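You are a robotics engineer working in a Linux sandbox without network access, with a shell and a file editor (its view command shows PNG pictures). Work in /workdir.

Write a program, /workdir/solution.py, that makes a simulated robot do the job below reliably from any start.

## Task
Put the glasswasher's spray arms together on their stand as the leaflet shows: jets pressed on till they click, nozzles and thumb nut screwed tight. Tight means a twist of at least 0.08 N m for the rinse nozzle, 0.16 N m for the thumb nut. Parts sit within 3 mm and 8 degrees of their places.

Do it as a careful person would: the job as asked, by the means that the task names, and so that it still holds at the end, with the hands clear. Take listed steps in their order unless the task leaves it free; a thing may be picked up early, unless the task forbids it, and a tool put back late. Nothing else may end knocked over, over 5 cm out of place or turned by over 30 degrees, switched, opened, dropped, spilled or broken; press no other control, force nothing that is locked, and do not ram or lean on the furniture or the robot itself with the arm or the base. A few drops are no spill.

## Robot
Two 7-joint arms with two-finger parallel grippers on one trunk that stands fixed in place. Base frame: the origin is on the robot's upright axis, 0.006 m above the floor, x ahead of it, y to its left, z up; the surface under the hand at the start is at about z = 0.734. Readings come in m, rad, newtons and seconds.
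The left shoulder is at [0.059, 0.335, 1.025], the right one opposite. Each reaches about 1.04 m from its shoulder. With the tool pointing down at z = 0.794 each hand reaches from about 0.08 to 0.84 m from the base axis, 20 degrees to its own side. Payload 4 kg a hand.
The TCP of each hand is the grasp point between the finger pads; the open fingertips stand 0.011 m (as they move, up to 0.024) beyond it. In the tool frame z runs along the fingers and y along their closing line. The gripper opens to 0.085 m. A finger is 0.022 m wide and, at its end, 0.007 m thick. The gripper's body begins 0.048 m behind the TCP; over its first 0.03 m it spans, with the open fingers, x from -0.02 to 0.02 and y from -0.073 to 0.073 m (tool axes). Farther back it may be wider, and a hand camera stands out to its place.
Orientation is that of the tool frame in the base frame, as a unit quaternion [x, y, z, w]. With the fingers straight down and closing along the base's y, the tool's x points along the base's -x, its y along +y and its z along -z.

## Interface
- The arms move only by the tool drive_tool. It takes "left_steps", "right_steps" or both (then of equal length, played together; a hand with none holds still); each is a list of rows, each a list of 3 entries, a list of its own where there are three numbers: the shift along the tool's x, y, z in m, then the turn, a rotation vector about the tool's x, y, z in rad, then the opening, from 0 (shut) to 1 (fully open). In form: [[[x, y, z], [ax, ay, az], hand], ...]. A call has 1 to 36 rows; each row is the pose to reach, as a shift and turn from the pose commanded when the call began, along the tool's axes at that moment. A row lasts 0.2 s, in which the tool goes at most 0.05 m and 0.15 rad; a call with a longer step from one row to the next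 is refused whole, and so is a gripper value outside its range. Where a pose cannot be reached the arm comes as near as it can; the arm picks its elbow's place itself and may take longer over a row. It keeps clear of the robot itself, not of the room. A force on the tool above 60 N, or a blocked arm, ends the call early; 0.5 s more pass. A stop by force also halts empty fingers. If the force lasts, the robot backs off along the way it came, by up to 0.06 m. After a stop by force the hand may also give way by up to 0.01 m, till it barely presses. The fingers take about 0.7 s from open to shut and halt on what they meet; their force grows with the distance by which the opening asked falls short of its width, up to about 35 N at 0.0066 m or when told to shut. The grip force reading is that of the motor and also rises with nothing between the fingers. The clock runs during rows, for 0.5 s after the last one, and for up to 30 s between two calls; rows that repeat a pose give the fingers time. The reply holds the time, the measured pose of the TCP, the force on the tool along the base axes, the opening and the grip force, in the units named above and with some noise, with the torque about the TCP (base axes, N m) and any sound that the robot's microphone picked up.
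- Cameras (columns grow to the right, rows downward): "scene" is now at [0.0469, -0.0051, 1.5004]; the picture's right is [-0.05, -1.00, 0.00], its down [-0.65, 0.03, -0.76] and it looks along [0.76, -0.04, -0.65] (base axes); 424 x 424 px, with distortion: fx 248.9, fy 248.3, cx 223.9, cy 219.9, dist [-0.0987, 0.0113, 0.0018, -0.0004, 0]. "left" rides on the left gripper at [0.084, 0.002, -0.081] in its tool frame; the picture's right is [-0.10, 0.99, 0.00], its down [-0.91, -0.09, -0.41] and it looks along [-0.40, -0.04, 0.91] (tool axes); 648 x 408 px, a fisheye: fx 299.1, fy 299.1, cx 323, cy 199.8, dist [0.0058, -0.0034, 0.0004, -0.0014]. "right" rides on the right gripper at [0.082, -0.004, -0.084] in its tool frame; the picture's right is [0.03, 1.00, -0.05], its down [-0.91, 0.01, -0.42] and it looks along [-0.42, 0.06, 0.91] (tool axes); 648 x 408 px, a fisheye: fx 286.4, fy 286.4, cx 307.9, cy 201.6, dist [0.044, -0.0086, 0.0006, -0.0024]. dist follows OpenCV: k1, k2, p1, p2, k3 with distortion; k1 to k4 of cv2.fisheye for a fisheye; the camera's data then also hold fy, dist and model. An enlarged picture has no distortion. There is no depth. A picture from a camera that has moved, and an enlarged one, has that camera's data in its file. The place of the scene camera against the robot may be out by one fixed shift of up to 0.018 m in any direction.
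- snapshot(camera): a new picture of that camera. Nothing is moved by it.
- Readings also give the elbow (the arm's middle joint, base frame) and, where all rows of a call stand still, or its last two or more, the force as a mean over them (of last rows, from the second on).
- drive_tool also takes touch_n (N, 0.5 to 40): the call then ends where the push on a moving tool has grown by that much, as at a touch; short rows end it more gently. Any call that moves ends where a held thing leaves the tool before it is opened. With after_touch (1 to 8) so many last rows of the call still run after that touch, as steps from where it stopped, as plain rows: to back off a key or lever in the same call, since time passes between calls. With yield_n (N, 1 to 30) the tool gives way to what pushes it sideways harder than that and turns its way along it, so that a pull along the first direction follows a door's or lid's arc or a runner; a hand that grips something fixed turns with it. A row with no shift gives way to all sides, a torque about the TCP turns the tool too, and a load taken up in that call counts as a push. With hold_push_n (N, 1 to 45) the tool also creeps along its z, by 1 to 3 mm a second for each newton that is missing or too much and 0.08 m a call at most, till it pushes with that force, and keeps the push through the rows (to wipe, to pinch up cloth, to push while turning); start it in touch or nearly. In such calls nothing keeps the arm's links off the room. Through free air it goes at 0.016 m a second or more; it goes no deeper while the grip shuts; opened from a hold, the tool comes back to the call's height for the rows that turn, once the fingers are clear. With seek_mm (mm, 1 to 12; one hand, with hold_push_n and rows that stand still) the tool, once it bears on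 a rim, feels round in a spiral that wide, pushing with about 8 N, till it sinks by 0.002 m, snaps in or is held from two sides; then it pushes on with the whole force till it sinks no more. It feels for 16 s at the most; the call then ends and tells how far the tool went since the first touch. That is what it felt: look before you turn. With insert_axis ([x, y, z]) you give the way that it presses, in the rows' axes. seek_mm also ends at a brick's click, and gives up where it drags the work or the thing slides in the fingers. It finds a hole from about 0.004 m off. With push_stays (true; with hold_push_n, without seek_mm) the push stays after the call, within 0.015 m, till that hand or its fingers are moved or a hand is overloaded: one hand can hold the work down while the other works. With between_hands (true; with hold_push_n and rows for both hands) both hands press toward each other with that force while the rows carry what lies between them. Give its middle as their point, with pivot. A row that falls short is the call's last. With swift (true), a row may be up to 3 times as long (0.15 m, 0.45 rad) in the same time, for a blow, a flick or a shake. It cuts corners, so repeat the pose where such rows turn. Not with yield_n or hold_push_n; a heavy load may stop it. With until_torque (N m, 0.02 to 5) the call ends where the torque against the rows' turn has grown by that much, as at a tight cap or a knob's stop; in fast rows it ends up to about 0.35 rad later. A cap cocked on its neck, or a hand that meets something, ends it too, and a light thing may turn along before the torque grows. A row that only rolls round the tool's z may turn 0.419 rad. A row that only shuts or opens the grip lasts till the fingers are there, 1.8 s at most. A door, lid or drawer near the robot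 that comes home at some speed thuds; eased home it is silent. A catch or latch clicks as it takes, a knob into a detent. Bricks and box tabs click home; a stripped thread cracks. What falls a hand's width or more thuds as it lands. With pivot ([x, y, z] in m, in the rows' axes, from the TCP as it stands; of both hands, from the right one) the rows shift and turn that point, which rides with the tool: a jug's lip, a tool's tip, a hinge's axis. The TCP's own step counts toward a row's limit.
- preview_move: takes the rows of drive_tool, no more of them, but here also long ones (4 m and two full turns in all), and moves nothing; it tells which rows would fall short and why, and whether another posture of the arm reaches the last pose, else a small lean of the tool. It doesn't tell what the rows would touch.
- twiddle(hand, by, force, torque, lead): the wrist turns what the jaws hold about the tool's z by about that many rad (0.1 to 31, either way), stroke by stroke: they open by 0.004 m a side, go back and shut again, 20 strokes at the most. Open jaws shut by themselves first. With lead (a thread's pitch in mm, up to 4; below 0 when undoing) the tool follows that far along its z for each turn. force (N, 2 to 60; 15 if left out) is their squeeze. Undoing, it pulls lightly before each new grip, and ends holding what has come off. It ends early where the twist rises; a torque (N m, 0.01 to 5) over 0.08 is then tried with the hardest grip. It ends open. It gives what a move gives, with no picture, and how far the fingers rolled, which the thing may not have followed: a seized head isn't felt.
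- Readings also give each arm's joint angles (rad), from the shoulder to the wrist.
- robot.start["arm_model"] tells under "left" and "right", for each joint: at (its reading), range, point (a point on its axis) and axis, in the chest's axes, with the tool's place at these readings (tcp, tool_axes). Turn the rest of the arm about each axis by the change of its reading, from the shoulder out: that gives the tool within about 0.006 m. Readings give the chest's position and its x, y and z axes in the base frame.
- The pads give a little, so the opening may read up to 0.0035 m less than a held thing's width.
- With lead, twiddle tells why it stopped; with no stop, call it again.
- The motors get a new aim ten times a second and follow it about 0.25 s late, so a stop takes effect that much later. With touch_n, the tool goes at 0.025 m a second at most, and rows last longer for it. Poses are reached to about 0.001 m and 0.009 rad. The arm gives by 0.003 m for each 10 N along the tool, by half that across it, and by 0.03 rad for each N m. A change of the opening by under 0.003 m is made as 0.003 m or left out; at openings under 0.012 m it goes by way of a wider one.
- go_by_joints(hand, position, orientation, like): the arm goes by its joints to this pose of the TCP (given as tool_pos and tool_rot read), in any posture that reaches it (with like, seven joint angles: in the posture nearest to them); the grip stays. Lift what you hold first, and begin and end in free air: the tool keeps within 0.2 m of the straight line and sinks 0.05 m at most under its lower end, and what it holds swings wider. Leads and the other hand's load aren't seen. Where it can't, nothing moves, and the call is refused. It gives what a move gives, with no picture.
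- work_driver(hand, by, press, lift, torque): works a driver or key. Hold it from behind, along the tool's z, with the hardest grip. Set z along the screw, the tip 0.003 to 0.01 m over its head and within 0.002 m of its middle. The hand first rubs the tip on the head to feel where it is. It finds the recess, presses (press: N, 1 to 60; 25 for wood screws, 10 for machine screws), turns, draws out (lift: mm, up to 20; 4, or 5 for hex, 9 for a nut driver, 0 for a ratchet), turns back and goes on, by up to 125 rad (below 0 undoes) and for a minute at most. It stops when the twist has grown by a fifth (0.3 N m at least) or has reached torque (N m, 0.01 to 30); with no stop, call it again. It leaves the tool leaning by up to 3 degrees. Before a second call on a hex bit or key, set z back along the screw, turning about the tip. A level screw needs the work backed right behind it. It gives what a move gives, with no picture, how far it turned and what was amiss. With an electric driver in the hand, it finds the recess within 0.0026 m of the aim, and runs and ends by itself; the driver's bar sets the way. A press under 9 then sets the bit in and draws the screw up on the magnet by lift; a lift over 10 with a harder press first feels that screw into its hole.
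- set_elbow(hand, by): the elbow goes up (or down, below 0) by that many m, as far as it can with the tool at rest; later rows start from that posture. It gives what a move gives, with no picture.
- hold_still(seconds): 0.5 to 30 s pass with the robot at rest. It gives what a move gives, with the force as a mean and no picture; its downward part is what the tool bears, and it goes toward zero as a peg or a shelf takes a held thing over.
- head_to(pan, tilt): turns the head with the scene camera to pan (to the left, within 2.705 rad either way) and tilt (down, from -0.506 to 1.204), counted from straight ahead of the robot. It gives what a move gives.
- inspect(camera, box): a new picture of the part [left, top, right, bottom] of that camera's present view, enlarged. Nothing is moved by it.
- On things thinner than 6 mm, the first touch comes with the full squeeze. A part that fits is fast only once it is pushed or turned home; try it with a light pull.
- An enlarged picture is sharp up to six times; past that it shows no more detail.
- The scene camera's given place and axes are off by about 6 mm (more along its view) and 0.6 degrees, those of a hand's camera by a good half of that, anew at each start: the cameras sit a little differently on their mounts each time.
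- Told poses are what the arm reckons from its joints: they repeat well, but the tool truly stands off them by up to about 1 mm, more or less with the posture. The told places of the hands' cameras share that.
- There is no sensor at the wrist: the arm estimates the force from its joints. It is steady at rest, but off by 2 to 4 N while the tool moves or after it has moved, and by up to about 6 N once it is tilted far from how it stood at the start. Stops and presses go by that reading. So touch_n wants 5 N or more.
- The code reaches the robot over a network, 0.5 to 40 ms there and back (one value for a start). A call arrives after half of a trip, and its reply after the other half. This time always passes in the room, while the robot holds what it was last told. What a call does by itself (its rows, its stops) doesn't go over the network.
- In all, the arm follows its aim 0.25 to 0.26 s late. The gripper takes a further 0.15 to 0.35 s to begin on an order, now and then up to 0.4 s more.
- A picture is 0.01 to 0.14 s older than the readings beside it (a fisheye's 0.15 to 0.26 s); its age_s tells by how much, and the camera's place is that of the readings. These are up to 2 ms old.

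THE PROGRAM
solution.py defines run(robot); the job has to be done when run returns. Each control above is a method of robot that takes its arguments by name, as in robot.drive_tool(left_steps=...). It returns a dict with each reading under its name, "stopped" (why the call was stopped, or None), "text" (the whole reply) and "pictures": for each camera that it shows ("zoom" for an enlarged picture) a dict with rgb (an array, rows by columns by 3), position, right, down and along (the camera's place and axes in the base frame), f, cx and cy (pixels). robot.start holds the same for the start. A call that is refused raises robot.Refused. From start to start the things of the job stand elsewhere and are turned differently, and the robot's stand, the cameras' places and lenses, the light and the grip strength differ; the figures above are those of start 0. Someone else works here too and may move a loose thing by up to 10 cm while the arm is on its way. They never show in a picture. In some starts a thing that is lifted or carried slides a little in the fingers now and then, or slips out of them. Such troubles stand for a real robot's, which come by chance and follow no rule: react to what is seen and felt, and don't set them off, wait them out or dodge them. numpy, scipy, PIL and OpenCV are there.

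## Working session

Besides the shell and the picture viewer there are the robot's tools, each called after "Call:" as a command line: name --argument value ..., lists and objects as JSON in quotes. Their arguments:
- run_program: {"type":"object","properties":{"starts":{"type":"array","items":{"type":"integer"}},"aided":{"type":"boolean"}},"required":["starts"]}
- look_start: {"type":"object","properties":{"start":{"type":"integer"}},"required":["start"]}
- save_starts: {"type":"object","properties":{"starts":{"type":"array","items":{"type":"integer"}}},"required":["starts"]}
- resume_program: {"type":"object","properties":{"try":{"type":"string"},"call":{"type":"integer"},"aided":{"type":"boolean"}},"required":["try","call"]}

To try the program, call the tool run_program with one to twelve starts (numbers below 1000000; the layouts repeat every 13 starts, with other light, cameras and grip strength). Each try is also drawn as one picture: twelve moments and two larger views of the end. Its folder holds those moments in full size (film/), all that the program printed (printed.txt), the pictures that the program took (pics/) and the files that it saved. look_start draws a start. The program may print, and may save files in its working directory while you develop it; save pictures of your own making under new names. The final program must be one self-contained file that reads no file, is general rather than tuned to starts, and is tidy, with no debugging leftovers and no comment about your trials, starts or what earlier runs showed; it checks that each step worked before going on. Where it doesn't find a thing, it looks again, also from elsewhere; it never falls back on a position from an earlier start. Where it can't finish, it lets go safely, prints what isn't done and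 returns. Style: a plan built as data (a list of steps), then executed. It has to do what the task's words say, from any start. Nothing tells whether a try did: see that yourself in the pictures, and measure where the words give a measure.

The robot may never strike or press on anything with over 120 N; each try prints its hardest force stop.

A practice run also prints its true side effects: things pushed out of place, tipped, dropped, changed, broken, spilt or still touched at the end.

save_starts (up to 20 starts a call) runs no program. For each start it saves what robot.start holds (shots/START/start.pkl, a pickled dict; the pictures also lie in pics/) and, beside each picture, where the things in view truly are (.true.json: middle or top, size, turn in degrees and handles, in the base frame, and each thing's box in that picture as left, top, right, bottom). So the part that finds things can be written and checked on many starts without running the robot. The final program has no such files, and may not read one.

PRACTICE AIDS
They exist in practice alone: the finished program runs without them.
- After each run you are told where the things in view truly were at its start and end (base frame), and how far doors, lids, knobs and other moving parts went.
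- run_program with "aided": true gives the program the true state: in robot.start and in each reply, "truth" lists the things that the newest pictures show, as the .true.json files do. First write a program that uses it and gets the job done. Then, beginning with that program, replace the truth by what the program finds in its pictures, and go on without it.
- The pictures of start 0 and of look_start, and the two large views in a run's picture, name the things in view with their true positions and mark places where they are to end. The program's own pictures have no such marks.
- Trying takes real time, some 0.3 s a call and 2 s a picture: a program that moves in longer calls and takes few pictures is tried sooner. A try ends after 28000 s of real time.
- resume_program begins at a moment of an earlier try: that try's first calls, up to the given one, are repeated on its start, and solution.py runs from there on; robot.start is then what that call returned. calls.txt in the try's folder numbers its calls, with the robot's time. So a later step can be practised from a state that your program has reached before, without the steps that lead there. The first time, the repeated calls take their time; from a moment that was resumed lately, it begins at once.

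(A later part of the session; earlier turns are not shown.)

```bash
cd /workdir && cat src/e_arm.py
```

```text
# ---------------------------------------------------------------- the arms

WRIST_TO_TCP, REACH, ELBOW_IN, ELBOW_ROOM = 0.309, 0.722, 0.15, 0.055


class Link:
    """Calls the robot and keeps its newest readings."""

    def __init__(self, robot):
        self.robot, self.readings, self.clicks = robot, robot.start, 0

    def call(self, control, **arguments):
        try:
            reply = getattr(self.robot, control)(**arguments)
        except self.robot.Refused as refusal:
            raise Trouble(f'{control} was refused: {refusal}') from refusal
        if 't' in reply:
            self.readings = reply
        self.clicks += any(sound in str(reply.get('heard')) for sound in ('snap', 'click'))
        return reply


class Arm:
    """One arm with its gripper and its camera."""

    def __init__(self, link, side):
        self.link, self.side = link, side
        start = link.robot.start
        model, chest = start['arm_model'][side], Pose(start['chest position'], np.transpose(start['chest axes']))
        self.rest, self.limits = np.array(model['at']), np.array(model['range'])
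        self.joint_points, self.joint_axes = chest @ model['point'], unit(np.array(model['axis'])) @ chest.R.T
        self.rest_pose = chest @ Pose(model['tcp'], np.transpose(model['tool_axes']))
        self.shoulder = np.r_[self.joint_points[0, :2], self.joint_points[1, 2]]
        picture = start['pictures'].get(side) or link.call('snapshot', camera=side)['pictures'][side]
        self.lens, self.mount = Lens(picture), self.pose.inverse @ camera_pose(picture)
        self.wrist = wrist_shape(self.mount.p)
        self.mount_error, self.calibrated, self.aim = Pose(), False, self.pose
        self.opening, self.held, self.held_width, self.parked = FULL_GAP, None, 0.0, False
        self.area = None

    def reading(self, name):
        return np.array(self.link.readings[f'{self.side}_{name}'])

    @property
    def pose(self):
        return Pose(self.reading('tool_pos'), Rotation.from_quat(self.reading('tool_rot')).as_matrix())

    @property
    def gap(self):
        return float(self.reading('finger_gap'))

    @property
    def angles(self):
        return self.reading('joint angles')

    @property
    def lag(self):
        """How far the tool stands over its aim. The arm is springy, so this tells of a force better than the reading."""
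        return self.pose.p[2] - self.aim.p[2]

    @property
    def load(self):
        return np.array([self.reading('contact_force'), self.reading('ft_torque')])

    @property
    def empty(self):
        return not self.held or self.gap < 0.4 * self.held_width

    @property
    def camera(self):
        return self.mount @ self.mount_error

    def body(self, gap=None):
        """The hand with what it holds, in the tool's frame."""
        shape = finger_shape(self.gap if gap is None else gap) + self.wrist
        return shape + self.held.kind.shape.at(self.held.local) if self.held else shape

    def footprint(self, pose, gap):
        """Points that cover the hand at a pose and its arm, as seen from above."""
        limb = np.linspace(pose @ (-WRIST_TO_TCP * Z), self.shoulder, 12)[:, None] + 50 * MM * spokes(8)
        return np.vstack([pose @ self.body(gap).skin[:, 0], *limb]) * [1, 1, 0]

    def bearing(self, point):
        return bearing(point - self.shoulder)

    def twist(self, pose):
        """How far the camera is turned from the side of the hand that faces away from the shoulder."""
        return wrap(math.atan2(pose.R[0, 1], -pose.R[1, 1]) - self.bearing(pose.p))

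    def stretch(self, pose):
        return float(norm(pose @ (-WRIST_TO_TCP * Z) - self.shoulder))

    def jut(self, pose):
        """How far the hand stands out of the work area, beyond which there may be a wall."""
        return max(0.0, -inside(self.area, pose @ self.wrist.skin[:, 0]).min())

    def within_reach(self, pose):
        """The pose, drawn level toward the shoulder if the arm is too short for it."""
        wrist = pose @ (-WRIST_TO_TCP * Z) - self.shoulder
        excess = norm(wrist[:2]) - math.sqrt((REACH + 4 * MM) ** 2 - wrist[2] ** 2)
        return pose + -max(excess, 0) * heading(bearing(wrist))

    def forward(self, angles):
        """The tool's pose at some joint angles, how it moves with each joint, and the elbow's place."""
        moved, points, axes = Pose(), [], []
        for point, axis, change in zip(self.joint_points, self.joint_axes, angles - self.rest):
            points.append(moved @ point)
            axes.append(moved.R @ axis)
            moved = moved.turned(axes[-1] * change, points[-1])
        pose = moved @ self.rest_pose
        return pose, np.c_[np.cross(axes, pose.p - points), axes].T, points[3]

    def solve(self, angles, pose, free=1):
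        """The joint angles for a pose that the least motion leads to, as the arm itself picks them, or None."""
        for _ in range(50):
            now, rates, _ = self.forward(angles)
            miss, rates = np.r_[pose.p - now.p, turn_vector(pose.R @ now.R.T)], rates * free
            if abs(miss).max() < 3e-4:
                return angles
            change = rates.T @ np.linalg.solve(rates @ rates.T + 1e-4 * np.eye(6), miss)
            angles = np.clip(angles + change * min(1, 0.3 / abs(change).max()), *(self.limits + [0.08, -0.08]).T)
        return None

    def posture(self, pose):
        """Joint angles for a pose with the elbow up and a little inward, or None."""
        sense = self.joint_axes[0, 2]
        guess = [sense * self.bearing(pose @ (-WRIST_TO_TCP * Z)), 0.7, ELBOW_IN, 1.0, 0, 1.2, sense * self.twist(pose)]
        return self.solve(np.array(guess), pose, np.arange(7) != 2)

    def clear_run(self, angles, poses):
        """Through how many of the poses the elbow would stay up, and swung inward or well within the work area."""
        as_reckoned = self.forward(angles)[0] @ self.aim.inverse
        for count, pose in enumerate(poses):
            found = self.solve(angles, as_reckoned @ pose)
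            angles = angles if found is None else found
            inward = math.sin(angles[1]) * math.sin(angles[2])
            if not -0.4 < inward < 0.72 or (inward < 0.02 and inside(self.area, self.forward(angles)[2]) < ELBOW_ROOM):
                return count
        return len(poses)

    def tuck(self, poses):
        """Swings the elbow, with the tool at rest in free air, so that it stays clear longest along the poses."""
        here, rates, _ = self.forward(self.angles)
        trails = [([self.angles], sense * np.linalg.svd(rates)[2][-1]) for sense in (1, -1)]
        longest, hops = self.clear_run(self.angles, poses), []
        while trails and longest < len(poses):
            trail, way = trails.pop(0)
            angles = self.solve(trail[-1] + 0.2 * way / abs(way).max(), here)
            if angles is not None and len(trail) < 12 and norm(angles - trail[-1]) > 0.1:
                trails.append((trail + [angles], angles - trail[-1]))
                run = self.clear_run(angles, poses)
                if run > longest:
                    longest, hops = run, trail[1:] + [angles]
        for angles in hops:
            if not self.hop(self.aim, angles):
                break

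    def line(self, start, goal, step=25 * MM, angle=0.1):
        """Poses from start (left out) to goal; the hand turns the way that does not wind up the wrist."""
        spin = self.twist(goal) - self.twist(start) + wrap(self.bearing(goal.p) - self.bearing(start.p))
        if abs(wrap(spin)) < 0.5:
            spin = wrap(spin)
        tilt = turn_vector(turn(-spin * Z) @ goal.R @ start.R.T)
        count = math.ceil(max(1, norm(goal.p - start.p) / step, (abs(spin) + norm(tilt)) / angle))
        return [Pose(start.p + t * (goal.p - start.p), turn(t * spin * Z) @ turn(t * tilt) @ start.R)
                for t in np.arange(1, count + 1) / count]

    def route(self, start, goal, step=25 * MM, angle=0.1):
        """A line, bent toward the middle of the work area where the hand would jut out on the way."""
        allowed, middle = max(self.jut(start), self.jut(goal)), self.area.mean(axis=0)
        return [pose + max(0.0, self.jut(pose) - allowed) * heading(bearing(middle - pose.p))
                for pose in self.line(start, goal, step, angle)]

    def drive(self, poses, **stops):
        """Goes through the poses, in one row each where that will do; returns why it was stopped, or None."""
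        path = [self.aim]
        for pose in poses:
            last, step = path[-1], path[-1].inverse @ pose
            count = 1 + int(max(norm(step.p) / 0.045, norm(turn_vector(step.R)) / 0.14))
            path += [last.toward(pose, (i + 1) / count) for i in range(count)]
        for first in range(1, len(path), 36):
            batch = path[first:first + 36]
            steps = [self.aim.inverse @ pose for pose in batch]
            steps = [[step.p.tolist(), turn_vector(step.R).tolist(), self.opening / FULL_GAP] for step in steps]
            stopped = self.link.call('drive_tool', **{f'{self.side}_steps': steps}, **stops)['stopped']
            self.aim = self.pose if stopped else batch[-1]
            if self.held and self.empty:
                raise Trouble(f'the {self.held.kind.name} is no longer between the fingers')
            if stopped:
                return stopped
        return None

    def expect_no_stop(self, stopped):
        if stopped:
            raise Trouble(f'the {self.side} arm was stopped: {stopped}')

    def follow(self, poses):
        """Goes through free air and comes to rest."""
        self.expect_no_stop(self.drive(poses + poses[-1:]))
        self.aim = self.aim.toward(self.pose, 0.3 if norm(self.pose.p - self.aim.p) < 2 * MM else 1)

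    def follow_tucked(self, poses):
        """Goes through free air, and halts to set the elbow right wherever it would swing out."""
        count = self.clear_run(self.angles, poses)
        while poses:
            if count:
                self.follow(poses[:count])
            poses = poses[count:]
            self.tuck(poses)
            count = max(2, self.clear_run(self.angles, poses))

    def glide(self, goal, step=25 * MM, angle=0.1):
        self.follow(self.line(self.aim, goal, step, angle))

    def upward(self, height, step):
        return [self.within_reach(pose) for pose in self.line(self.aim, self.aim + height * Z, step)]

    def lift(self, height, step=15 * MM):
        self.follow(self.upward(height, step))

    def feel(self, goal, force=7, step=1.5 * MM):
        """Goes slowly toward a pose; tells whether a touch ended the move."""
        return bool(self.drive(self.line(self.aim, goal, step), touch_n=force))

    def bear_on(self, goal):
        """Goes down toward a pose till the hand bears lightly on something."""
        if self.feel(goal):
            for pose in self.line(self.aim, goal, 2 * MM):
                if self.drive([pose]) or self.lag > 4.5 * MM:
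                    break

    def push(self, way, force, rows, shift=ORIGIN, **options):
        """Lets the tool creep along a way till it pushes with a force, while its aim goes by a shift."""
        poses = [self.aim + share * shift for share in np.linspace(0, 1, rows)]
        self.drive(poses, hold_push_n=force, insert_axis=(way @ self.aim.R).tolist(), **options)

    def hold_down(self, force):
        """Bears down and stays so; gives way to any sideways force, which would slide the work."""
        unloaded = self.load[0]
        for share in (0.35, 0.7, 1, 1):
            self.push(-Z, share * force, 7, 0.8 * MM * (self.load[0] - unloaded) * [1, 1, 0], push_stays=True)

    def ease_off(self, way):
        """Ends a push, and takes up the aim that it has crept to."""
        self.push(way, 4, 7)
        self.aim = self.pose + 3 * MM * way

    def draw_out(self, stretch):
        """Pulls steadily up on what the fingers grip, with the aim that far over the tool, till it gives."""
        gap = self.gap
        for _ in range(80):
            self.drive(self.line(self.aim, self.aim + (stretch + self.lag) * Z, 2 * MM))
            self.drive([self.aim] * 12)
            if self.gap < gap / 2:
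                raise Trouble('the fingers have slipped off')
            if self.lag > -3 * MM:
                return
        self.relax()
        raise Trouble('a steady pull does not free the part')

    def relax(self):
        """Takes off most of the force with which the hand bears on something."""
        if norm(self.pose.p - self.aim.p) > 2 * MM:
            self.drive([self.aim.toward(self.pose, 0.8)])

    def hop(self, goal, angles):
        """Goes to a pose by the joints; tells whether there was a way."""
        try:
            reply = self.link.call('go_by_joints', hand=self.side, position=goal.p.tolist(),
                                   orientation=Rotation.from_matrix(goal.R).as_quat().tolist(), like=angles.tolist())
        except Trouble:
            return False
        self.aim = self.pose if reply['stopped'] else goal
        self.expect_no_stop(reply['stopped'])
        return True

    def jump(self, goal):
        """Goes to a pose high over the work: by the joints, unless the hand would swing out on that way."""
        angles = self.posture(goal)
        if angles is not None:
            juts = [self.jut(self.forward(between)[0]) for between in np.linspace(self.angles, angles, 9)]
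            if max(juts) < max(juts[0], juts[-1]) + 8 * MM and self.hop(goal, angles):
                return
        self.follow_tucked(self.route(self.aim, goal))

    def open(self, gap):
        gap = float(np.clip(gap, 0, FULL_GAP))
        if gap != self.opening or self.gap < gap - 3 * MM:
            self.opening = gap
            self.drive([self.aim] * 2)

    def shut_on(self, width):
        self.open(0)
        if not 0.94 * width - 3.5 * MM < self.gap < width + 2.5 * MM:
            raise Trouble(f'the fingers shut to {self.gap / MM:.0f} mm on something {width / MM:.0f} mm wide')

    def look(self, points=None):
        """An enlarged picture of the points, or the camera's whole view."""
        if points is None:
            picture = self.link.call('snapshot', camera=self.side)['pictures'][self.side]
        else:
            pixels = np.clip(self.lens.pixels((self.pose @ self.camera).inverse @ points), 0, self.lens.size)
            low, high = pixels.min(axis=0), pixels.max(axis=0)
            half = int(np.clip((high - low).max() / 2 + 14, 54, self.lens.size.min() / 2))
            u, v = np.clip((low + high) / 2, half, self.lens.size - half).astype(int).tolist()
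            box = [u - half, v - half, u + half, v + half]
            picture = self.link.call('inspect', camera=self.side, box=box)['pictures']['zoom']
        return View(picture, camera_pose(picture) @ self.mount_error, finger_shape(self.gap).at(self.pose))

    def look_at(self, point, radius):
        return self.look(point + radius * spokes(8))
```

```bash
cd /workdir && cat src/a_base.py src/b_shapes.py src/c_kit.py
```

```text
"""Puts a glasswasher's spray arms together on their stand."""
import copy
import itertools
import math
from collections import namedtuple

import cv2
import numpy as np
from scipy.optimize import least_squares
from scipy.spatial.transform import Rotation

MM = 0.001
X, Y, Z = np.eye(3)
ORIGIN = np.zeros(3)


class Trouble(Exception):
    """A step did not work out; it may be tried again after a new look."""


# ---------------------------------------------------------------- geometry

def unit(v):
    return v / np.linalg.norm(v, axis=-1, keepdims=True)


def norm(v):
    return np.linalg.norm(v, axis=-1)


def turn(vector):
    return cv2.Rodrigues(np.asarray(vector, float))[0]


def turn_vector(R):
    return Rotation.from_matrix(R).as_rotvec()


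def heading(angle):
    return np.array([math.cos(angle), math.sin(angle), 0.0])


def bearing(v):
    return math.atan2(v[1], v[0])


def wrap(angle, period=2 * math.pi):
    return (angle + period / 2) % period - period / 2


class Pose:
    """A rigid placement: axes R (as columns) at the point p."""

    def __init__(self, p=(0, 0, 0), R=None):
        self.p = np.array(p, float)
        self.R = np.eye(3) if R is None else np.array(R, float)

    def __matmul__(self, other):
        if isinstance(other, Pose):
            return Pose(self.R @ other.p + self.p, self.R @ other.R)
        return np.asarray(other) @ self.R.T + self.p

    def __add__(self, shift):
        return Pose(self.p + shift, self.R)

    @property
    def inverse(self):
        return Pose(-self.R.T @ self.p, self.R.T)

    @property
    def yaw(self):
        return bearing(self.R[:, 0])

    def toward(self, other, share):
        return Pose(self.p + share * (other.p - self.p), turn(share * turn_vector(other.R @ self.R.T)) @ self.R)

    def turned(self, vector, about=None):
        """The pose after a turn in base axes about a point (its own if none is given)."""
        about = self.p if about is None else about
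        R = turn(vector)
        return Pose(about + R @ (self.p - about), R @ self.R)


def upright(p, yaw=0.0):
    return Pose(p, turn(yaw * Z))


def tool_axes(yaw, lean=0.0):
    """Tool pointing down, its camera side heading along yaw, the fingers leaning to that side."""
    c, s = math.cos(yaw), math.sin(yaw)
    return np.array([[c, s, 0], [s, -c, 0], [0, 0, -1.0]]) @ turn(lean * Y)


def inside(outline, points):
    """How far points lie within a convex, level outline; negative outside it."""
    normals = unit((np.roll(outline, 1, axis=0) - outline)[:, [1, 0, 2]] * [1, -1, 0])
    normals *= np.sign((outline[1] - outline[0]) @ normals[0])
    return (points @ normals.T - (outline * normals).sum(axis=1)).min(axis=-1)


def convex(points):
    return points[cv2.convexHull(np.float32(points[:, :2]), returnPoints=False)[:, 0]]


def cheapest(options):
    """The option (cost, ...) of least finite cost, or None."""
    return min((option for option in options if math.isfinite(option[0])), key=lambda option: option[0], default=None)


def best_of(fits):
    """The fit (score, ...) with the highest score."""
    return max(fits, key=lambda entry: entry[0])


def ranked(options, best_first=False):
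    return sorted(options, key=lambda option: option[0], reverse=best_first)


def grid(half, step):
    """Level offsets that cover a square."""
    ticks = np.arange(-round(half / step), round(half / step) + 1) * step
    return np.array([(x, y, 0.0) for x in ticks for y in ticks])


# ---------------------------------------------------------------- shapes

PLANES = 14


class Shape:
    """What a thing looks like and what room it takes, in its own frame.

    edges: point, tangent and the normals of the two faces that meet there
    posts: foot, head and radius of round walls, whose outline depends on the view
    hulls: convex solids as planes (normal, offset)
    skin:  points on the surface with their normals
    """

    def __init__(self, edges=(), posts=(), hulls=(), skin=()):
        self.edges = np.reshape(edges, (-1, 4, 3))
        self.posts = list(posts)
        self.hulls = np.reshape(hulls, (-1, PLANES, 4))
        self.skin = np.reshape(skin, (-1, 2, 3))

    def __add__(self, other):
        return Shape(np.vstack([self.edges, other.edges]), self.posts + other.posts,
                     np.vstack([self.hulls, other.hulls]), np.vstack([self.skin, other.skin]))

    def at(self, pose, scale=1.0):
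        edges, skin = self.edges @ pose.R.T, self.skin @ pose.R.T
        edges[:, 0] = edges[:, 0] * scale + pose.p
        skin[:, 0] = skin[:, 0] * scale + pose.p
        normals = self.hulls[..., :3] @ pose.R.T
        offsets = self.hulls[..., 3] * scale + normals @ pose.p
        posts = [(pose @ (a * scale), pose @ (b * scale), r * scale) for a, b, r in self.posts]
        return Shape(edges, posts, np.dstack([normals, offsets]), skin)

    def near(self, point, radius):
        """The shape with only those edges that lie near a point."""
        return Shape(self.edges[norm(self.edges[:, 0] - point) < radius],
                     [post for post in self.posts if norm(post[1] - point) < radius], self.hulls)

    def crossings(self, points, ways, margin=0.0):
        """Where lines from the points along their ways enter and leave each hull."""
        normals, offsets = self.hulls[..., :3], self.hulls[..., 3:]
        rate = normals @ ways.T + 1e-12
        share = (offsets + margin - normals @ points.T) / rate
        return np.where(rate < 0, share, -np.inf).max(axis=1), np.where(rate > 0, share, np.inf).min(axis=1)

    def hides(self, points, eye):
        """Which points cannot be seen from the eye because a hull is in the way."""
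        enter, leave = self.crossings(points, eye - points)
        return (enter.clip(min=0) < leave.clip(max=1)).any(axis=0)

    def rise(self, points, up, margin):
        """How far the shape has to go up to pass over the points."""
        enter, leave = self.crossings(points, -up[None], margin)
        return float(leave[enter < leave].max(initial=0.0))

    def distance(self, points):
        """A lower bound of the distance to the nearest of the points."""
        if not len(points):
            return math.inf
        return (self.hulls[..., :3] @ points.T - self.hulls[..., 3:]).max(axis=1).min()

    def outline(self, eye):
        """Points and tangents of the edges that show from the eye."""
        sight = unit(eye - self.edges[:, 0])
        facing = np.einsum('nkj,nj->nk', self.edges[:, 2:], sight).max(axis=1) > 0.06
        lines = [self.edges[facing, :2]]
        for foot, head, radius in self.posts:
            axis = unit(head - foot)
            out = eye - foot - axis * ((eye - foot) @ axis)
            if norm(out) < 1.5 * radius:
                continue
            cosine = radius / norm(out)
            shown = norm(head - foot) * norm(out) / norm(eye - foot)
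            count = int(np.clip(shown / (1.5 * MM), 1, 14))
            middles = foot + np.outer((np.arange(count) + 0.5) / count, head - foot)
            for side in (-1, 1):
                way = cosine * unit(out) + side * math.sqrt(1 - cosine ** 2) * np.cross(axis, unit(out))
                lines.append(np.stack([middles + radius * way, np.tile(axis, (count, 1))], axis=1))
        lines = np.vstack(lines)
        lines = lines[~self.hides(lines[:, 0], eye)]
        return lines[:, 0], lines[:, 1]

    def face(self, eye):
        """Points of the skin that show well from the eye."""
        points, normals = self.skin[:, 0], self.skin[:, 1]
        points = points[(unit(eye - points) * normals).sum(axis=1) > 0.6]
        return points[~self.hides(points, eye)]


def rows(*columns):
    return np.stack(np.broadcast_arrays(*columns), axis=1)


def hull(corners, low, high, shrink=0.0):
    """Planes of an upright prism over a convex, counter-clockwise outline."""
    normals = unit(np.cross(np.roll(corners, -1, axis=0) - corners, Z))
    planes = np.c_[normals, (normals * corners).sum(axis=1)].tolist() + [[0, 0, -1, -low]]
    planes += [[0, 0, 1, high]] * (PLANES - len(planes))
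    return np.array(planes, float) - [0, 0, 0, shrink]


def spokes(count):
    return np.array([heading(a) for a in np.arange(count) * 2 * math.pi / count])


def rim_edges(points, out, low, high, bevel):
    """The edges round an upright wall whose upper rim is bevelled."""
    along, slope = np.cross(Z, out), unit(out + Z)
    edges = [rows(points + low * Z, along, out, -Z)]
    if bevel:
        edges.append(rows(points + (high - bevel) * Z, along, out, slope))
        out_at_top = slope
    else:
        out_at_top = out
    edges.append(rows(points - bevel * out + high * Z, along, out_at_top, Z))
    return np.vstack(edges)


def ring(radius, height, facing=1):
    """A circle drawn on a level face. Lengths here and in post and bar are in mm."""
    out = spokes(int(np.clip(4 * radius, 16, 40)))
    return Shape(rows(radius * out + height * Z, np.cross(Z, out), facing * Z, facing * Z))


def socket(radius):
    """The chamfered mouth of a hole in the underside."""
    return ring(radius, 0, -1) + ring(radius + 1.15, 0, -1)


def post(radius, low, high, bevel=0.0, bore=0.0, x=0.0):
    out = spokes(int(np.clip(4 * radius, 20, 44)))
    middle, few = x * X, spokes(12)
    face = (radius - bevel + bore) / 2 * few + middle
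    skin = [rows(face + high * Z, Z), rows(face + low * Z, -Z)]
    for z in np.linspace(low + 1, high - 1, int((high - low) / 7) + 2):
        skin.append(rows(radius * few + middle + z * Z, few))
    shape = Shape(rim_edges(radius * out + middle, out, low, high, bevel),
                  [(middle + low * Z, middle + (high - bevel) * Z, radius)],
                  hull(radius * few + middle, low, high - bevel, 0.1), np.vstack(skin))
    return shape + ring(bore, high) + socket(bore) if bore else shape


def bar(outline, low, high, bevel=0.0, step=5.0):
    corners = np.array([(x, y, 0.0) for x, y in outline])
    points, out = [], []
    for a, b in zip(corners, np.roll(corners, -1, axis=0)):
        count = max(4, int(norm(b - a) / step))
        points += [a + (b - a) * (i + 0.5) / count for i in range(count)]
        out += [unit(np.cross(b - a, Z))] * count
    points, out = np.array(points), np.array(out)
    skin = [rows(points - 4 * out + high * Z, Z), rows(points - 4 * out + low * Z, -Z),
            rows(points + (high - 2) * Z, out), rows(points + (low + 2) * Z, out)]
    return Shape(rim_edges(points, out, low, high, bevel), [], hull(corners, low, high - bevel, 0.1),
                 np.vstack(skin)[::2])


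def rectangle(half_x, half_y):
    return [(half_x, -half_y), (half_x, half_y), (-half_x, half_y), (-half_x, -half_y)]


def block(xs, ys, zs):
    corners = np.array([(xs[1], ys[0], 0.0), (xs[1], ys[1], 0), (xs[0], ys[1], 0), (xs[0], ys[0], 0)])
    return Shape(hulls=hull(corners, *zs), skin=rows(list(itertools.product(xs, ys, zs)), Z))


# ---------------------------------------------------------------- the kit and the hand

BORE, SPINDLE_TIP = 7.3, 136
PEGS, PEG_FOOT, PEG_TIP = (120, 65, -65, -120), 18, 27
STUDS, STUD_FOOT, STUD_TIP = (95, -95), 14, 22
BAR_GRIPS = {'wash arm': ((44, 92), 27, 4), 'rinse arm': ((44, 62), 13, 3)}
PLATE = np.array([75, 60, 12])
PROPPED, LYING, ON_SPOUT, HEAD_DOWN = 0.5, math.pi / 2, 2.55, math.pi
TILTS = {'bush': (PROPPED, LYING), 'sleeve': (PROPPED, LYING), 'nut': (PROPPED, LYING, HEAD_DOWN),
         'jet': (PROPPED, LYING, HEAD_DOWN), 'nozzle': (PROPPED, LYING, ON_SPOUT, HEAD_DOWN)}

Hold = namedtuple('Hold', 'pose width')


class Kind:
    """A sort of part: a round core and, for the arms and the stand, a body that gives it a direction."""

    def __init__(self, name, colour, count, radius, height, core, body, size):
        self.name, self.colour, self.count, self.round = name, colour, count, body is None
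        self.radius, self.height, self.tilts = radius * size, height * size, TILTS.get(name, ())
        self.core = core.at(Pose(), size)
        self.shape = self.core if self.round else (core + body).at(Pose(), size)
        self.half_length = self.shape.edges[:, 0, 0].max()

    def rest(self, tilt):
        """The part's pose on the floor over the origin, with its top tipped toward x."""
        pose = Pose(R=turn(tilt * Y)) @ Pose(-self.height / 2 * Z)
        return pose + -(pose @ self.shape.edges[:, 0])[:, 2].min() * Z


def pin(foot, tip, x=0.0):
    return post(3.8, foot, tip, 0.8, x=x)


def make_kit(size):
    """The kinds of part by name. Their proportions are in mm; size is the length of one such mm."""
    blade = [(132.4, -12), (139.8, -5.7), (139.8, 5.7), (132.4, 12), (0, 15)]
    wash = bar(blade + [(-x, -y) for x, y in blade], 1, 16.8)
    rinse = bar(rectangle(116.8, 6.2), 0.5, 12.6)
    spindle = post(21, 12, 20, 1) + post(7, 20, 124, 1.2) + post(4, 124, SPINDLE_TIP, 1)
    spout = ring(4.9, 16) + ring(3.1, 21) + ring(1, 21) + Shape(hulls=post(3.4, 16, 20.5).hulls)
    kinds = [
        ('stand', None, 1, 7, SPINDLE_TIP, spindle, bar(rectangle(*PLATE[:2]), 0, PLATE[2], 0.8)),
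        ('wash arm', 'blue', 1, 25, 24, post(25, 0, 24, 0.6, BORE),
         sum((pin(PEG_FOOT, PEG_TIP, x) for x in PEGS), wash)),
        ('rinse arm', 'steel', 1, 18, 20, post(18, 0, 20, 0.6, BORE),
         sum((pin(STUD_FOOT, STUD_TIP, x) for x in STUDS), rinse)),
        ('bush', 'white', 2, 16, 14, post(16, 0, 14, 0.6, BORE), None),
        ('sleeve', 'black', 1, 12.5, 30, post(12.5, 0, 30, 0.6, BORE), None),
        ('nut', 'black', 1, 17, 20, post(16.9, 0, 20, 0.9) + socket(4.4), None),
        ('jet', 'yellow', 4, 9, 18, post(9, 0, 18, 1) + ring(2, 18) + socket(4.2), None),
        ('nozzle', 'brass', 2, 10.4, 21, post(10.3, 0, 16, 0.9) + spout + socket(4.4), None),
    ]
    return {kind[0]: Kind(*kind, size) for kind in kinds}


FULL_GAP, PAD_HALF, FINGER_LINK = 85 * MM, 11 * MM, 57.2 * MM


def fingertip(gap):
    """How far the fingertips stand beyond the TCP at an opening."""
    return 24.3 * MM - FINGER_LINK + math.sqrt(FINGER_LINK ** 2 - (gap / 2 - 5 * MM) ** 2)


def finger_shape(gap):
    half, tip = gap / 2 / MM, fingertip(gap) / MM
    shape = block((-20, 20), (-63 - half / 4, 63 + half / 4), (-95, -48))
    for side in (-1, 1):
        for width, inner, outer, zs in ((11, half, half + 7.5, (tip - 20, tip)),
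                                        (13.5, half, half + 16, (tip - 38, tip - 18)),
                                        (19.5, min(half, 14), half + 32, (-48, tip - 38))):
            shape += block((-width, width), sorted((side * inner, side * outer)), zs)
    return shape.at(Pose(), MM)


def wrist_shape(camera):
    x, y, z = camera / MM
    blocks = [((-30, 30), (-40, 40), (-105, -88)), ((-38, 38), (-38, 38), (-150, -105)),
              ((-55, -28), (-25, 25), (-124, -89)), ((38, x + 20), (y - 25, y + 25), (-125, z + 2)),
              ((-46, 82), (-46, 46), (-175, -147)), ((-46, 46), (-50, 50), (-350, -175))]
    return sum((block(*b) for b in blocks), Shape()).at(Pose(), MM)


def grip_pose(width, lean, lowest=3 * MM):
    """The tool round an upright axis through the origin, its lowest corner at the given height."""
    axes = tool_axes(0, lean)
    tip = np.array([8 * MM * math.sin(lean), 0, lowest + PAD_HALF * abs(math.sin(lean))])
    return Pose(tip - fingertip(width) * axes[:, 2], axes)


def push_pose(lean, lowest):
    """The shut tool with the lowest part of its fingertips over the origin."""
    return grip_pose(0, lean, lowest) + (6 * MM if lean else 0) * math.cos(2 * lean) * X


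class Thing:
    """A part or the stand. It lies loose, or rides on a parent: another thing or an arm."""

    def __init__(self, kind, pose):
        self.kind, self.local, self.parent, self.seat = kind, pose, None, None
        self.came_from, self.seated, self.fast = pose, False, False

    @property
    def pose(self):
        return self.parent.pose @ self.local if self.parent else self.local

    @pose.setter
    def pose(self, pose):
        self.local = self.parent.pose.inverse @ pose if self.parent else pose

    @property
    def points(self):
        return self.pose @ self.kind.shape.skin[:, 0]

    @property
    def middle(self):
        return self.pose @ (self.kind.height / 2 * Z)

    @property
    def tilt(self):
        return math.acos(np.clip(self.pose.R[2, 2], -1, 1))

    def likenesses(self):
        """The poses in which the thing would be just the same."""
        if not self.kind.round or math.sin(self.tilt) < 0.1:
            count = 24 if self.kind.round else 2
            return [self.pose @ upright(ORIGIN, 2 * math.pi * i / count) for i in range(count)]
        either_end = HEAD_DOWN not in self.kind.tilts and abs(self.tilt - LYING) < 0.1
        return [self.pose] + [self.pose.turned(math.pi * Z, self.middle)] * either_end

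    def attach(self, parent, pose=None):
        pose = pose or self.pose
        self.parent = parent
        self.pose = pose

    def rides_on(self, other):
        return self is other or (isinstance(self.parent, Thing) and self.parent.rides_on(other))
```

```bash
cd /workdir && cat src/d_vision.py src/f_bench.py
```

```text
# ---------------------------------------------------------------- seeing

class Lens:
    """Maps points in a camera's axes (right, down, along) to pixels."""

    def __init__(self, picture):
        self.model, self.dist = picture.get('model'), picture.get('dist')
        self.focus = np.array([picture['f'], picture.get('fy', picture['f'])])
        self.centre = np.array([picture['cx'], picture['cy']])
        self.size = np.array(picture['rgb'].shape[1::-1])

    def pixels(self, points):
        flat = points[..., :2] / np.maximum(points[..., 2:], 0.25 * norm(points[..., :2])[..., None] + 1e-9)
        k, r = self.dist, norm(flat)[..., None] + 1e-12
        if self.model == 'fisheye':
            t = np.arctan(r)
            flat = flat / r * t * (1 + t ** 2 * (k[0] + t ** 2 * (k[1] + t ** 2 * (k[2] + t ** 2 * k[3]))))
        elif k is not None:
            skew = np.array([k[3], k[2]])
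            r2 = np.minimum(r, 1.6) ** 2
            flat = flat * (1 + r2 * (k[0] + r2 * (k[1] + r2 * k[4])) + 2 * (flat @ skew)[..., None]) + r2 * skew
        return flat * self.focus + self.centre


def camera_pose(picture):
    axes = np.column_stack([picture['right'], picture['down'], picture['along']])
    return Pose(picture['position'], Rotation.from_matrix(axes).as_matrix())


def sample(image, pixels):
    """Values of an image at an array (rows, columns, 2) of pixel places."""
    return cv2.remap(image, pixels.astype(np.float32), None, cv2.INTER_LINEAR, borderMode=cv2.BORDER_CONSTANT)


def ramp(value, low, high):
    return np.clip((value - low) / (high - low), 0, 1)


class View:
    """A picture with the pose it was taken from; the blind is what hides things in it."""

    def __init__(self, picture, pose, blind=None):
        self.lens, self.pose, self.blind = Lens(picture), pose, blind or Shape()
        self.rgb = cv2.GaussianBlur(np.asarray(picture['rgb'], np.float32), (0, 0), 0.8)
        tone = 16 * np.sqrt(self.rgb + 8)
        self.dx = cv2.Sobel(tone, cv2.CV_32F, 1, 0, scale=0.125)
        self.dy = cv2.Sobel(tone, cv2.CV_32F, 0, 1, scale=0.125)
        self.grain = max(0.5, float(np.median(np.sqrt((self.dx ** 2 + self.dy ** 2).sum(axis=2)))))
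        self.maps = {}

    def behind(self, shape):
        """The same picture with one more shape known to be in the way."""
        view = copy.copy(self)
        view.blind = self.blind + Shape(hulls=shape.hulls)
        return view

    def pixels(self, points):
        return self.lens.pixels((points - self.pose.p) @ self.pose.R)

    def pixels_per_metre(self, point):
        across = unit(np.cross(point - self.pose.p, self.pose.R[:, 1]))
        return float(norm(self.pixels(point + MM * across) - self.pixels(point))) / MM

    def shows(self, points):
        local = (points - self.pose.p) @ self.pose.R
        pixels = self.lens.pixels(local)
        framed = ((pixels > 3) & (pixels < self.lens.size - 4)).all(axis=1) & (local[:, 2] > 0.53 * norm(local))
        return framed & ~self.blind.hides(points, self.pose.p)

    def trace(self, shape, pose):
        """The shape's edges in the picture: points, pixels, pixel normals, pixel motion per metre."""
        points, tangents = shape.outline(pose.inverse @ self.pose.p)
        points, tangents = pose @ points, tangents @ pose.R.T
        shown = self.shows(points)
        points, tangents = points[shown], tangents[shown]
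        pixels, motion = self.motion(points)
        along = unit(np.einsum('nij,nj->ni', motion, tangents) + 1e-9)
        return points, pixels, along[:, ::-1] * [1, -1], motion

    def share_shown(self, shape, pose):
        return self.shows(pose @ shape.outline(pose.inverse @ self.pose.p)[0]).mean()

    def face(self, shape, pose):
        points = pose @ shape.face(pose.inverse @ self.pose.p)
        return points[self.shows(points)]

    def motion(self, points):
        pixels = self.pixels(points)
        return pixels, np.stack([self.pixels(points + 1e-5 * axis) - pixels for axis in (X, Y, Z)], axis=2) / 1e-5

    def edge_field(self, blur):
        """Edge direction as a doubled-angle vector, of length one where the edge is clear."""
        blur = max(1, round(blur))
        if blur not in self.maps:
            xx, yy, xy = ((a * b).sum(axis=2) for a, b in ((self.dx, self.dx), (self.dy, self.dy), (self.dx, self.dy)))
            field = np.dstack([xx - yy, 2 * xy]) / (xx + yy + (3 * self.grain) ** 2)[..., None]
            self.maps[blur] = cv2.GaussianBlur(field, (0, 0), blur) * math.hypot(1, blur / 2)
        return self.maps[blur]

    def nearest_edges(self, pixels, normals, spread):
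        """For each pixel, the offset along its normal of the likeliest edge, and how likely it is."""
        reach = int(2.5 * spread) + 4
        steps = np.arange(-reach, reach + 1.0)
        tangents = normals[:, ::-1] * [1, -1]
        line = pixels[:, None] + steps[:, None] * normals[:, None]
        dx, dy = (sum(sample(d, line + t * tangents[:, None]) for t in (-1.5, 0, 1.5)) / 3 for d in (self.dx, self.dy))
        across = norm(dx * normals[:, None, :1] + dy * normals[:, None, 1:])
        aligned = across ** 2 / ((dx ** 2 + dy ** 2).sum(axis=2) + 1e-9)
        before, here, after = across[:, 2:-4], across[:, 3:-3], across[:, 4:-2]
        peak = (here >= before) & (here > after)
        offset = steps[3:-3] + peak * (before - after) / np.minimum(2 * (before - 2 * here + after), -1e-6)
        sharp = (here - np.minimum(across[:, :-6], across[:, 6:])).clip(min=0) ** 2
        clear = peak * sharp / (sharp + (2 * self.grain) ** 2) * aligned[:, 3:-3] ** 6
        likely = clear * np.exp(-0.5 * (offset / spread) ** 2)
        best = (np.arange(len(pixels)), (likely * here ** 0.15).argmax(axis=1))
        return offset[best], likely[best]

    def colour(self, name):
        """How well each pixel goes with a colour, from 0 to 1."""
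        if name not in self.maps:
            r, g, b = np.moveaxis(np.log(self.rgb + 6), 2, 0)
            grey = ramp(np.maximum(abs(r - g), abs(g - b)), 0.45, 0.28)
            light = g - np.median(g)
            self.maps[name] = {
                'green': lambda: ramp(g - r, 0.14, 0.26) * ramp(g - b, -0.24, -0.12),
                'blue': lambda: ramp(b - r, 0.1, 0.25) * ramp(b - g, 0.02, 0.14),
                'yellow': lambda: ramp(r - b, 0.2, 0.42) * ramp(r - g, 0.45, 0.3) * ramp(r - g, -0.3, -0.15),
                'brass': lambda: ramp(r - b, 0.1, 0.38) * ramp(r - g, -0.15, 0.0),
                'white': lambda: grey * ramp(light, -0.6, -0.2),
                'steel': lambda: grey * ramp(light, -1.2, -0.7),
                'black': lambda: grey * ramp(g, math.log(145), math.log(95)),
            }[name]().astype(np.float32)
        return self.maps[name]


def match(views, shape, pose, colour=None):
    """The share of the shape's edges that the pictures bear out, less if its face has not the colour."""
    edges, paint = [], []
    for view in views:
        points, pixels, normals, _ = view.trace(shape, pose)
        if len(points):
            spread = max(0.9, 0.35 * MM * view.pixels_per_metre(points.mean(axis=0)))
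            edges.extend(view.nearest_edges(pixels, normals, spread)[1])
        points = view.face(shape, pose) if colour else []
        if len(points):
            paint.extend(sample(view.colour(colour), view.pixels(points)[None])[0])
    return float(sum(edges) / max(len(edges), 24) * (0.3 + 0.7 * np.mean(paint) if paint else 1))


def fit(views, shape, pose, slack, spreads=(1.2, 0.6, 0.3)):
    """Pulls a pose on to the pictures' edges.

    slack: how far it is expected to be out along and about its own axes.
    spreads: how far off, in mm, edges are looked for in each round.
    """
    slack = np.maximum(np.asarray(slack, float), 1e-7)
    start, change = pose, np.zeros(6)
    for spread in np.repeat(spreads, 3):
        weight, pull = np.diag(slack ** -2), -change / slack ** 2
        for view in views:
            points, pixels, normals, motion = view.trace(shape, pose)
            if len(points) < 8:
                continue
            density = view.pixels_per_metre(points.mean(axis=0))
            offset, likely = view.nearest_edges(pixels, normals, max(0.9, spread * MM * density))
            rate = np.einsum('ni,nij->nj', normals, motion)
            rate = np.c_[rate @ start.R, np.cross(points - pose.p, rate) @ start.R]
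            trust = likely * min(1, 60 / len(points)) / max(0.5, 0.6 * spread * MM * density) ** 2
            weight += rate.T @ (rate * trust[:, None])
            pull += rate.T @ (offset * trust)
        change += np.linalg.solve(weight, pull)
        pose = start @ Pose(change[:3], turn(change[3:]))
    return pose


def sweep(view, shape, pose, shifts, step, colour=None):
    """Rough scores of a shape at many shifts of one pose."""
    points, pixels, normals, motion = view.trace(shape, pose)
    if len(points) < 8:
        return np.zeros(len(shifts))
    some = np.unique(np.linspace(0, len(points) - 1, 90).astype(int))
    pixels, normals, motion = pixels[some], normals[some], motion[some]
    field = view.edge_field(0.5 * step * view.pixels_per_metre(points.mean(axis=0)))
    found = sample(field, pixels + (motion @ shifts.T).transpose(2, 0, 1))
    wanted = np.c_[normals[:, 0] ** 2 - normals[:, 1] ** 2, 2 * normals[:, 0] * normals[:, 1]]
    scores = found.reshape(len(shifts), -1) @ wanted.ravel() / max(len(some), 30)
    if colour:
        pixels, motion = view.motion(view.face(shape, pose))
        if len(pixels):
            scores *= 0.2 + 0.8 * sample(view.colour(colour), pixels + (motion @ shifts.T).transpose(2, 0, 1)).mean(axis=1)
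    return scores


def search(views, shape, poses, shifts, step, slack, colour=None, keep=4, apart=0.0):
    """The best fits among all shifts of the poses, begun that far apart, as (score, pose), best first."""
    rough = []
    for pose in poses:
        scores = sum(sweep(view, shape, pose, shifts, step, colour) for view in views)
        for _ in range(3 if len(poses) > keep else keep):
            best = scores.argmax()
            rough.append((scores[best], pose + shifts[best]))
            scores[norm(shifts - shifts[best]) < max(apart, 2.5 * step)] = -1
    probe = shape.edges[::max(1, len(shape.edges) // 7), 0]
    starts = []
    for _, pose in ranked(rough, best_first=True):
        if all(norm(pose @ probe - other @ probe).max() > max(apart, 2.4 * step) for other in starts):
            starts.append(pose)
        if len(starts) == keep:
            break
    found = []
    for pose in starts:
        pose = fit(views, shape, pose, slack, (0.8 * step / MM, 0.6, 0.3))
        found.append((match(views, shape, pose, colour), pose))
    return ranked(found, best_first=True)


# ---------------------------------------------------------------- what is known of the bench

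TABLE_GUESS, TRAY_FLOOR, TRAY_RIM = 0.74, 4 * MM, 15 * MM
TILE, FINE = 42 * MM, 1.5 * MM
NO_SHIFT = np.zeros((1, 3))
GLIMPSED, ARM_SEEN, SEEN, STAND_SEEN, KNOWN, PLAIN = 0.18, 0.22, 0.3, 0.33, 0.42, 0.6

Hint = namedtuple('Hint', 'score part eye')


def tray_outlines(views, height, centre, half):
    """Corners of the green patches of a tray's size on a level plane, the most tray-like first."""
    step = 3 * MM
    points = np.r_[centre[:2], height] + grid(half, step)
    side = math.isqrt(len(points))
    green = np.zeros((side, side), np.float32)
    for view in views:
        green = np.maximum(green, sample(view.colour('green'), view.pixels(points).reshape(side, side, 2)))
    mask = cv2.morphologyEx(np.uint8(green > 0.5), cv2.MORPH_OPEN, np.ones((3, 3)))
    mask = cv2.morphologyEx(mask, cv2.MORPH_CLOSE, np.ones((15, 15)))
    outlines = []
    for contour in cv2.findContours(mask, cv2.RETR_EXTERNAL, cv2.CHAIN_APPROX_NONE)[0]:
        if 0.02 < cv2.contourArea(contour) * step ** 2 < 0.2:
            corners = cv2.boxPoints(cv2.minAreaRect(contour))[:, ::-1] * step + points[0, :2]
            outlines.append(np.c_[corners, [height] * 4])
    return sorted(outlines, key=lambda outline: norm(outline.mean(axis=0)[:2] - centre[:2]))


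class Bench:
    """The table, the trays, the stand and the parts, as far as they have been seen."""

    def __init__(self):
        self.table, self.size, self.measured = TABLE_GUESS, MM, False
        self.kit = make_kit(self.size)
        self.trays, self.loose, self.fitted = [], [], {}
        self.hints, self.mirages = [], []

    @property
    def stand(self):
        return self.fitted['stand']

    @property
    def things(self):
        return self.loose + list(self.fitted.values())

    @property
    def overhead(self):
        """A height of the TCP at which the hand passes over all the work."""
        return self.table + 0.22

    def in_tray(self, point):
        return any(inside(tray, point) > 0 for tray in self.trays)

    def floor(self, point):
        """The point of the table or of a tray under a point."""
        return np.r_[point[:2], self.table + TRAY_FLOOR * self.in_tray(point)]

    def ground(self, point):
        """Like floor, but on the stand's plate where the point is over that."""
        on_plate = self.fitted and (abs(self.stand.pose.inverse @ point) < PLATE * self.size)[:2].all()
        return self.floor(point) + (PLATE[2] * self.size if on_plate else 0) * Z

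    def taken(self, point):
        """Whether a known thing is at a point."""
        return any(thing.kind.shape.distance(thing.pose.inverse @ point[None]) < 4 * MM for thing in self.things)

    def jammed_in(self, part):
        """The tray whose rims a spray arm touches with both its ends, or None."""
        ends = part.pose @ np.outer((-1, 1), part.kind.half_length * X)
        return next((tray for tray in self.trays if abs(inside(tray, ends) - MM).max() < 6 * MM), None)

    def free_spots(self, part):
        """A few places in the trays, well apart, with room to set a part down, as (room, point)."""
        obstacles, spots = self.obstacles(part), []
        points = [self.floor(point) for tray in self.trays for point in tray.mean(axis=0) + grid(0.16, 0.02)
                  if inside(tray, point) > 0]
        for room, point in ranked([(norm((obstacles - point)[:, :2]).min(), point) for point in points], best_first=True):
            if room > 35 * MM and all(norm(point - other) > 0.07 for _, other in spots):
                spots.append((room, point))
        return spots

    def obstacles(self, *left_out):
        """Points on everything that a hand could meet."""
        points = [thing.points for thing in self.things if thing not in left_out]
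        for tray in self.trays:
            inner = tray + 5 * MM * unit(tray.mean(axis=0) - tray)
            for a, b in zip(inner, np.roll(inner, 1, axis=0)):
                points.append(np.linspace(a, b, 45) * [1, 1, 0] + (self.table + TRAY_RIM) * Z)
        return np.vstack(points + [np.empty((0, 3))])

    def assembly(self, *left_out):
        """The stand with what is on it, in the base frame."""
        return sum((thing.kind.shape.at(thing.pose) for thing in self.fitted.values() if thing not in left_out), Shape())

    def point(self, seat, height):
        """A point on the axis of a seat."""
        return self.fitted[seat.on].pose @ (np.array([seat.x, 0, height]) * self.size)

    def missing(self):
        names = [thing.kind.name for thing in self.things]
        return [kind for kind in self.kit.values() if kind.colour and names.count(kind.name) < kind.count]

    def candidates(self, views, core, shape, colour, centre, half, keep):
        """Fits of an upright thing anywhere in a square of the bench, best first."""
        poses = [Pose(self.floor(centre + shift)) for shift in grid(half, TILE)]
        slack = [2 * MM, 2 * MM, 0.5 * MM if self.measured else 6 * MM, 0, 0]
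        found = search(views, core, poses, grid(TILE / 2, FINE), FINE, slack + [0], colour, keep, 10 * MM)
        if shape is not core:
            yaws = np.arange(0, math.pi, 0.025)
            found = [search(views, shape, [upright(pose.p, yaw) for yaw in yaws], NO_SHIFT, 2 * FINE,
                            slack + [0.03], colour, 2)[0] for _, pose in found]
        return ranked(found, best_first=True)

    def glimpses(self, view, centre, half):
        """What may be missing parts in a square of the bench, the likeliest first."""
        view, found = view.behind(self.assembly()), []
        for kind in self.missing():
            fits = self.candidates([view], kind.core, kind.shape, kind.colour, centre, half, kind.count + 3)
            found += [(score, Thing(kind, pose)) for score, pose in fits if score > GLIMPSED]
        return [thing for _, thing in ranked(found, best_first=True)]

    def resting(self, view, kind, point, tilt):
        """The best fit of a round part that rests near a point, tipped by an angle, as (score, thing)."""
        rest, turnable = kind.rest(tilt), 0 < tilt < HEAD_DOWN
        shape, shifts = kind.shape.at(rest), grid(12 * MM, MM)
        slack = [2 * MM, 2 * MM, 0.5 * MM, 0, 0, 0.15 * turnable]
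        poses = [upright(self.ground(point), yaw) for yaw in (np.arange(0, 2 * math.pi, 0.35) if turnable else [0])]
        score, pose = best_of(search([view], shape, [pose], shifts, MM, slack, kind.colour, 1)[0] for pose in poses)
        return score * ramp(view.share_shown(shape, pose), 0.3, 0.8), Thing(kind, pose @ rest)

    def identify(self, view, kinds, point):
        """Which round part rests near a point, and which way up, as (score, thing)."""
        view = view.behind(self.assembly())
        ways = [(kind, tilt) for kind in kinds for tilt in (0, *kind.tilts)]
        fits = [self.resting(view, kind, point, tilt) for kind, tilt in ways if tilt in (0, HEAD_DOWN)]
        if best_of(fits)[0] < PLAIN:
            fits += [self.resting(view, kind, point, tilt) for kind, tilt in ways if tilt not in (0, HEAD_DOWN)]
        return best_of((score * (0.9 if abs(thing.tilt - PROPPED) < 0.1 else 1), thing) for score, thing in fits)

    def make_out_arm(self, view, part):
        """A spray arm that was glimpsed, which may be propped on something, as (score, thing)."""
        view, kind = view.behind(self.assembly()), part.kind
        poses = [part.pose @ Pose(R=turn(pitch * Y)) + lift * MM * unit(view.pose.p - part.pose.p)
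                 for lift in (0, 7, 14, 24) for pitch in (-0.14, -0.07, 0, 0.07, 0.14)]
        slack = [3 * MM, 3 * MM, 5 * MM, 0.05, 0.05, 0.03]
        score, pose = search([view], kind.shape, poses, grid(6 * MM, FINE), FINE, slack, kind.colour, 5)[0]
        return best_of([(match([view], kind.shape, part.pose, kind.colour), part), (score - 0.08, Thing(kind, pose))])

    def note(self, score, part, eye):
        """Takes in a find: at once if the part plainly stands upright, and else as a hint."""
        likely, plain = (KNOWN, PLAIN) if part.kind.round else (SEEN, KNOWN)
        if score > plain and part.tilt < 0.2 and not self.taken(part.middle):
            self.loose.append(part)
        elif score > likely:
            self.hints.append(Hint(score, part, eye))

    def weigh_hints(self):
        """Takes the best hints for the parts still missing. A weak one off the trays has to show from two places."""
        for score, part, eye in ranked(self.hints, best_first=True):
            again = any(norm(other.part.middle - part.middle) < 7 * MM and norm(other.eye - eye) > 40 * MM
                        for other in self.hints)
            refuted = sum(norm(mirage - part.middle) < 10 * MM for mirage in self.mirages)
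            credible = sum((self.in_tray(part.middle), again, score > PLAIN)) > refuted
            if credible and part.kind in self.missing() and not self.taken(part.middle):
                self.loose.append(part)

    def check_loose(self, part, view):
        """Makes sure from close by that a loose part lies where it was seen."""
        kind, attitude = part.kind, Pose(R=part.pose.R)
        slack = [2 * MM, 2 * MM, 0.4 * MM, 0, 0, 0.1 * math.sin(part.tilt) if kind.round else 0.03]
        score, pose = search([view.behind(self.assembly())], kind.shape.at(attitude), [Pose(part.pose.p)],
                             grid(6 * MM, MM), MM, slack, kind.colour, 2)[0]
        if score < SEEN:
            self.loose.remove(part)
            self.mirages.append(part.middle)
            raise Trouble(f'the {kind.name} is not where it was seen')
        part.pose = pose @ attitude

    def check_held(self, part, view):
        """Finds how a part lies in the fingers."""
        kind, pose = part.kind, part.pose
        shifts = grid(6 * MM, MM)[:, [0, 2, 1]] @ pose.R.T
        poses = [pose.turned(pitch * pose.R[:, 1], part.middle) for pitch in (0, -0.12, 0.12)]
        yaw = 0 if kind.round else 0.05
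        kept = fit([view], kind.shape, pose, [MM, 0.5 * MM, 0.3 * MM, 0.003, 0.01, yaw])
        kept_score = match([view], kind.shape, kept)
        score, slid = search([view], kind.shape, poses, shifts, MM, [3 * MM, 0.5 * MM, 3 * MM, 0.01, 0.1, yaw])[0]
        if max(score, kept_score) < SEEN:
            raise Trouble(f'the {kind.name} cannot be made out in the fingers')
        part.pose = slid if score > kept_score + 0.04 else kept

    def stack(self):
        """The round things on the spindle, in the stand's frame."""
        return sum((thing.kind.core.at(Pose(thing.local.p)) for thing in self.fitted.values()
                    if thing.parent and thing.parent is self.stand), Shape())

    def find_stand(self, views, centre, half):
        """Looks for the stand in a square of the bench; tells whether it is there."""
        kind, stack = self.kit['stand'], self.stack()
        score, pose = self.candidates(views, kind.core + stack, kind.shape + stack, None, centre, half, 5)[0]
        if score > STAND_SEEN:
            stand = self.fitted.setdefault('stand', Thing(kind, pose))
            stand.pose = upright(pose.p, stand.pose.yaw + wrap(pose.yaw - stand.pose.yaw, math.pi))
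        return score > STAND_SEEN

    def track(self, views):
        """Brings the poses of the stand and of the arms on it up to date."""
        stand = self.stand
        shape = stand.kind.shape + self.stack()
        on_axis = [thing for thing in self.fitted.values() if thing is stand or (thing.parent is stand and thing.kind.round)]
        past_arms = [view.behind(self.assembly(*on_axis)) for view in views]
        poses = [upright(self.floor(stand.pose.p), stand.pose.yaw + yaw) for yaw in np.linspace(-0.2, 0.2, 11)]
        score, pose = search(past_arms, shape, poses, grid(8 * MM, 2 * MM), 2 * MM, [3 * MM, 3 * MM, 0.2 * MM, 0, 0, 0.03], keep=2)[0]
        if score > SEEN:
            stand.pose = pose
        elif not self.find_stand(views, stand.pose.p, 0.13):
            raise Trouble('the stand is not where it was seen')
        self.track_arms(views)

    def track_arms(self, views):
        for arm in self.fitted.values():
            if arm.parent is self.stand and not arm.kind.round:
                self.track_arm(arm, views)

    def track_arm(self, arm, views):
        riders = [thing for thing in self.fitted.values() if thing.parent is arm]
        shape = sum((thing.kind.shape.at(thing.local) for thing in riders), arm.kind.shape)
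        shape.skin = arm.kind.shape.skin
        views = [view.behind(self.assembly(arm, *riders)) for view in views]
        foot, middle = self.stand.pose @ (arm.seat.z * self.size * Z), arm.kind.height / 2 * Z
        for swing in (0.15, math.pi / 2):
            poses = [upright(foot + middle, arm.pose.yaw + yaw) @ Pose(R=turn(tilt * Y)) @ Pose(-middle)
                     for yaw in np.arange(-swing, swing, 0.025) for tilt in (-0.06, 0, 0.06)]
            slack = [0.5 * MM, 0.5 * MM, 0.5 * MM, 0.02, 0.04, 0.03]
            score, pose = search(views, shape, poses, NO_SHIFT, 2 * FINE, slack, arm.kind.colour, 3)[0]
            if score > ARM_SEEN:
                arm.pose = pose
                return
        raise Trouble(f'the {arm.kind.name} cannot be made out on the stand')

    def sight(self, thing, point, views):
        """The place of a point of a fitted thing, from the edges next to it."""
        views = [view.behind(self.assembly(thing)) for view in views]
        local = thing.pose.inverse @ point
        return fit(views, thing.kind.shape.near(local, 28 * MM), thing.pose, [MM, MM, MM, 0, 0, 0], (0.7, 0.3)) @ local

    def heights_on(self, seat, views):
        """How far over its seat a part is seen on the seat's axis: a list, empty if it is not there."""
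        kind, parent = self.kit[seat.kind], self.fitted[seat.on]
        riders = [thing for thing in self.fitted.values() if thing.rides_on(self.fitted.get(seat.name))]
        views = [view.behind(self.assembly(*riders)) for view in views]
        home = Pose(self.point(seat, seat.z), parent.pose.R)
        poses = [home @ Pose(height * Z) for height in np.arange(0, (seat.tip - seat.z + 1) * self.size, 2 * MM)]
        score, pose = search(views, kind.core, poses, grid(MM, MM), MM, [0.4 * MM, 0.4 * MM, 2 * MM, 0.02, 0.02, 0], kind.colour, 3)[0]
        return [(home.inverse @ pose.p)[2]] if score > SEEN else []
```

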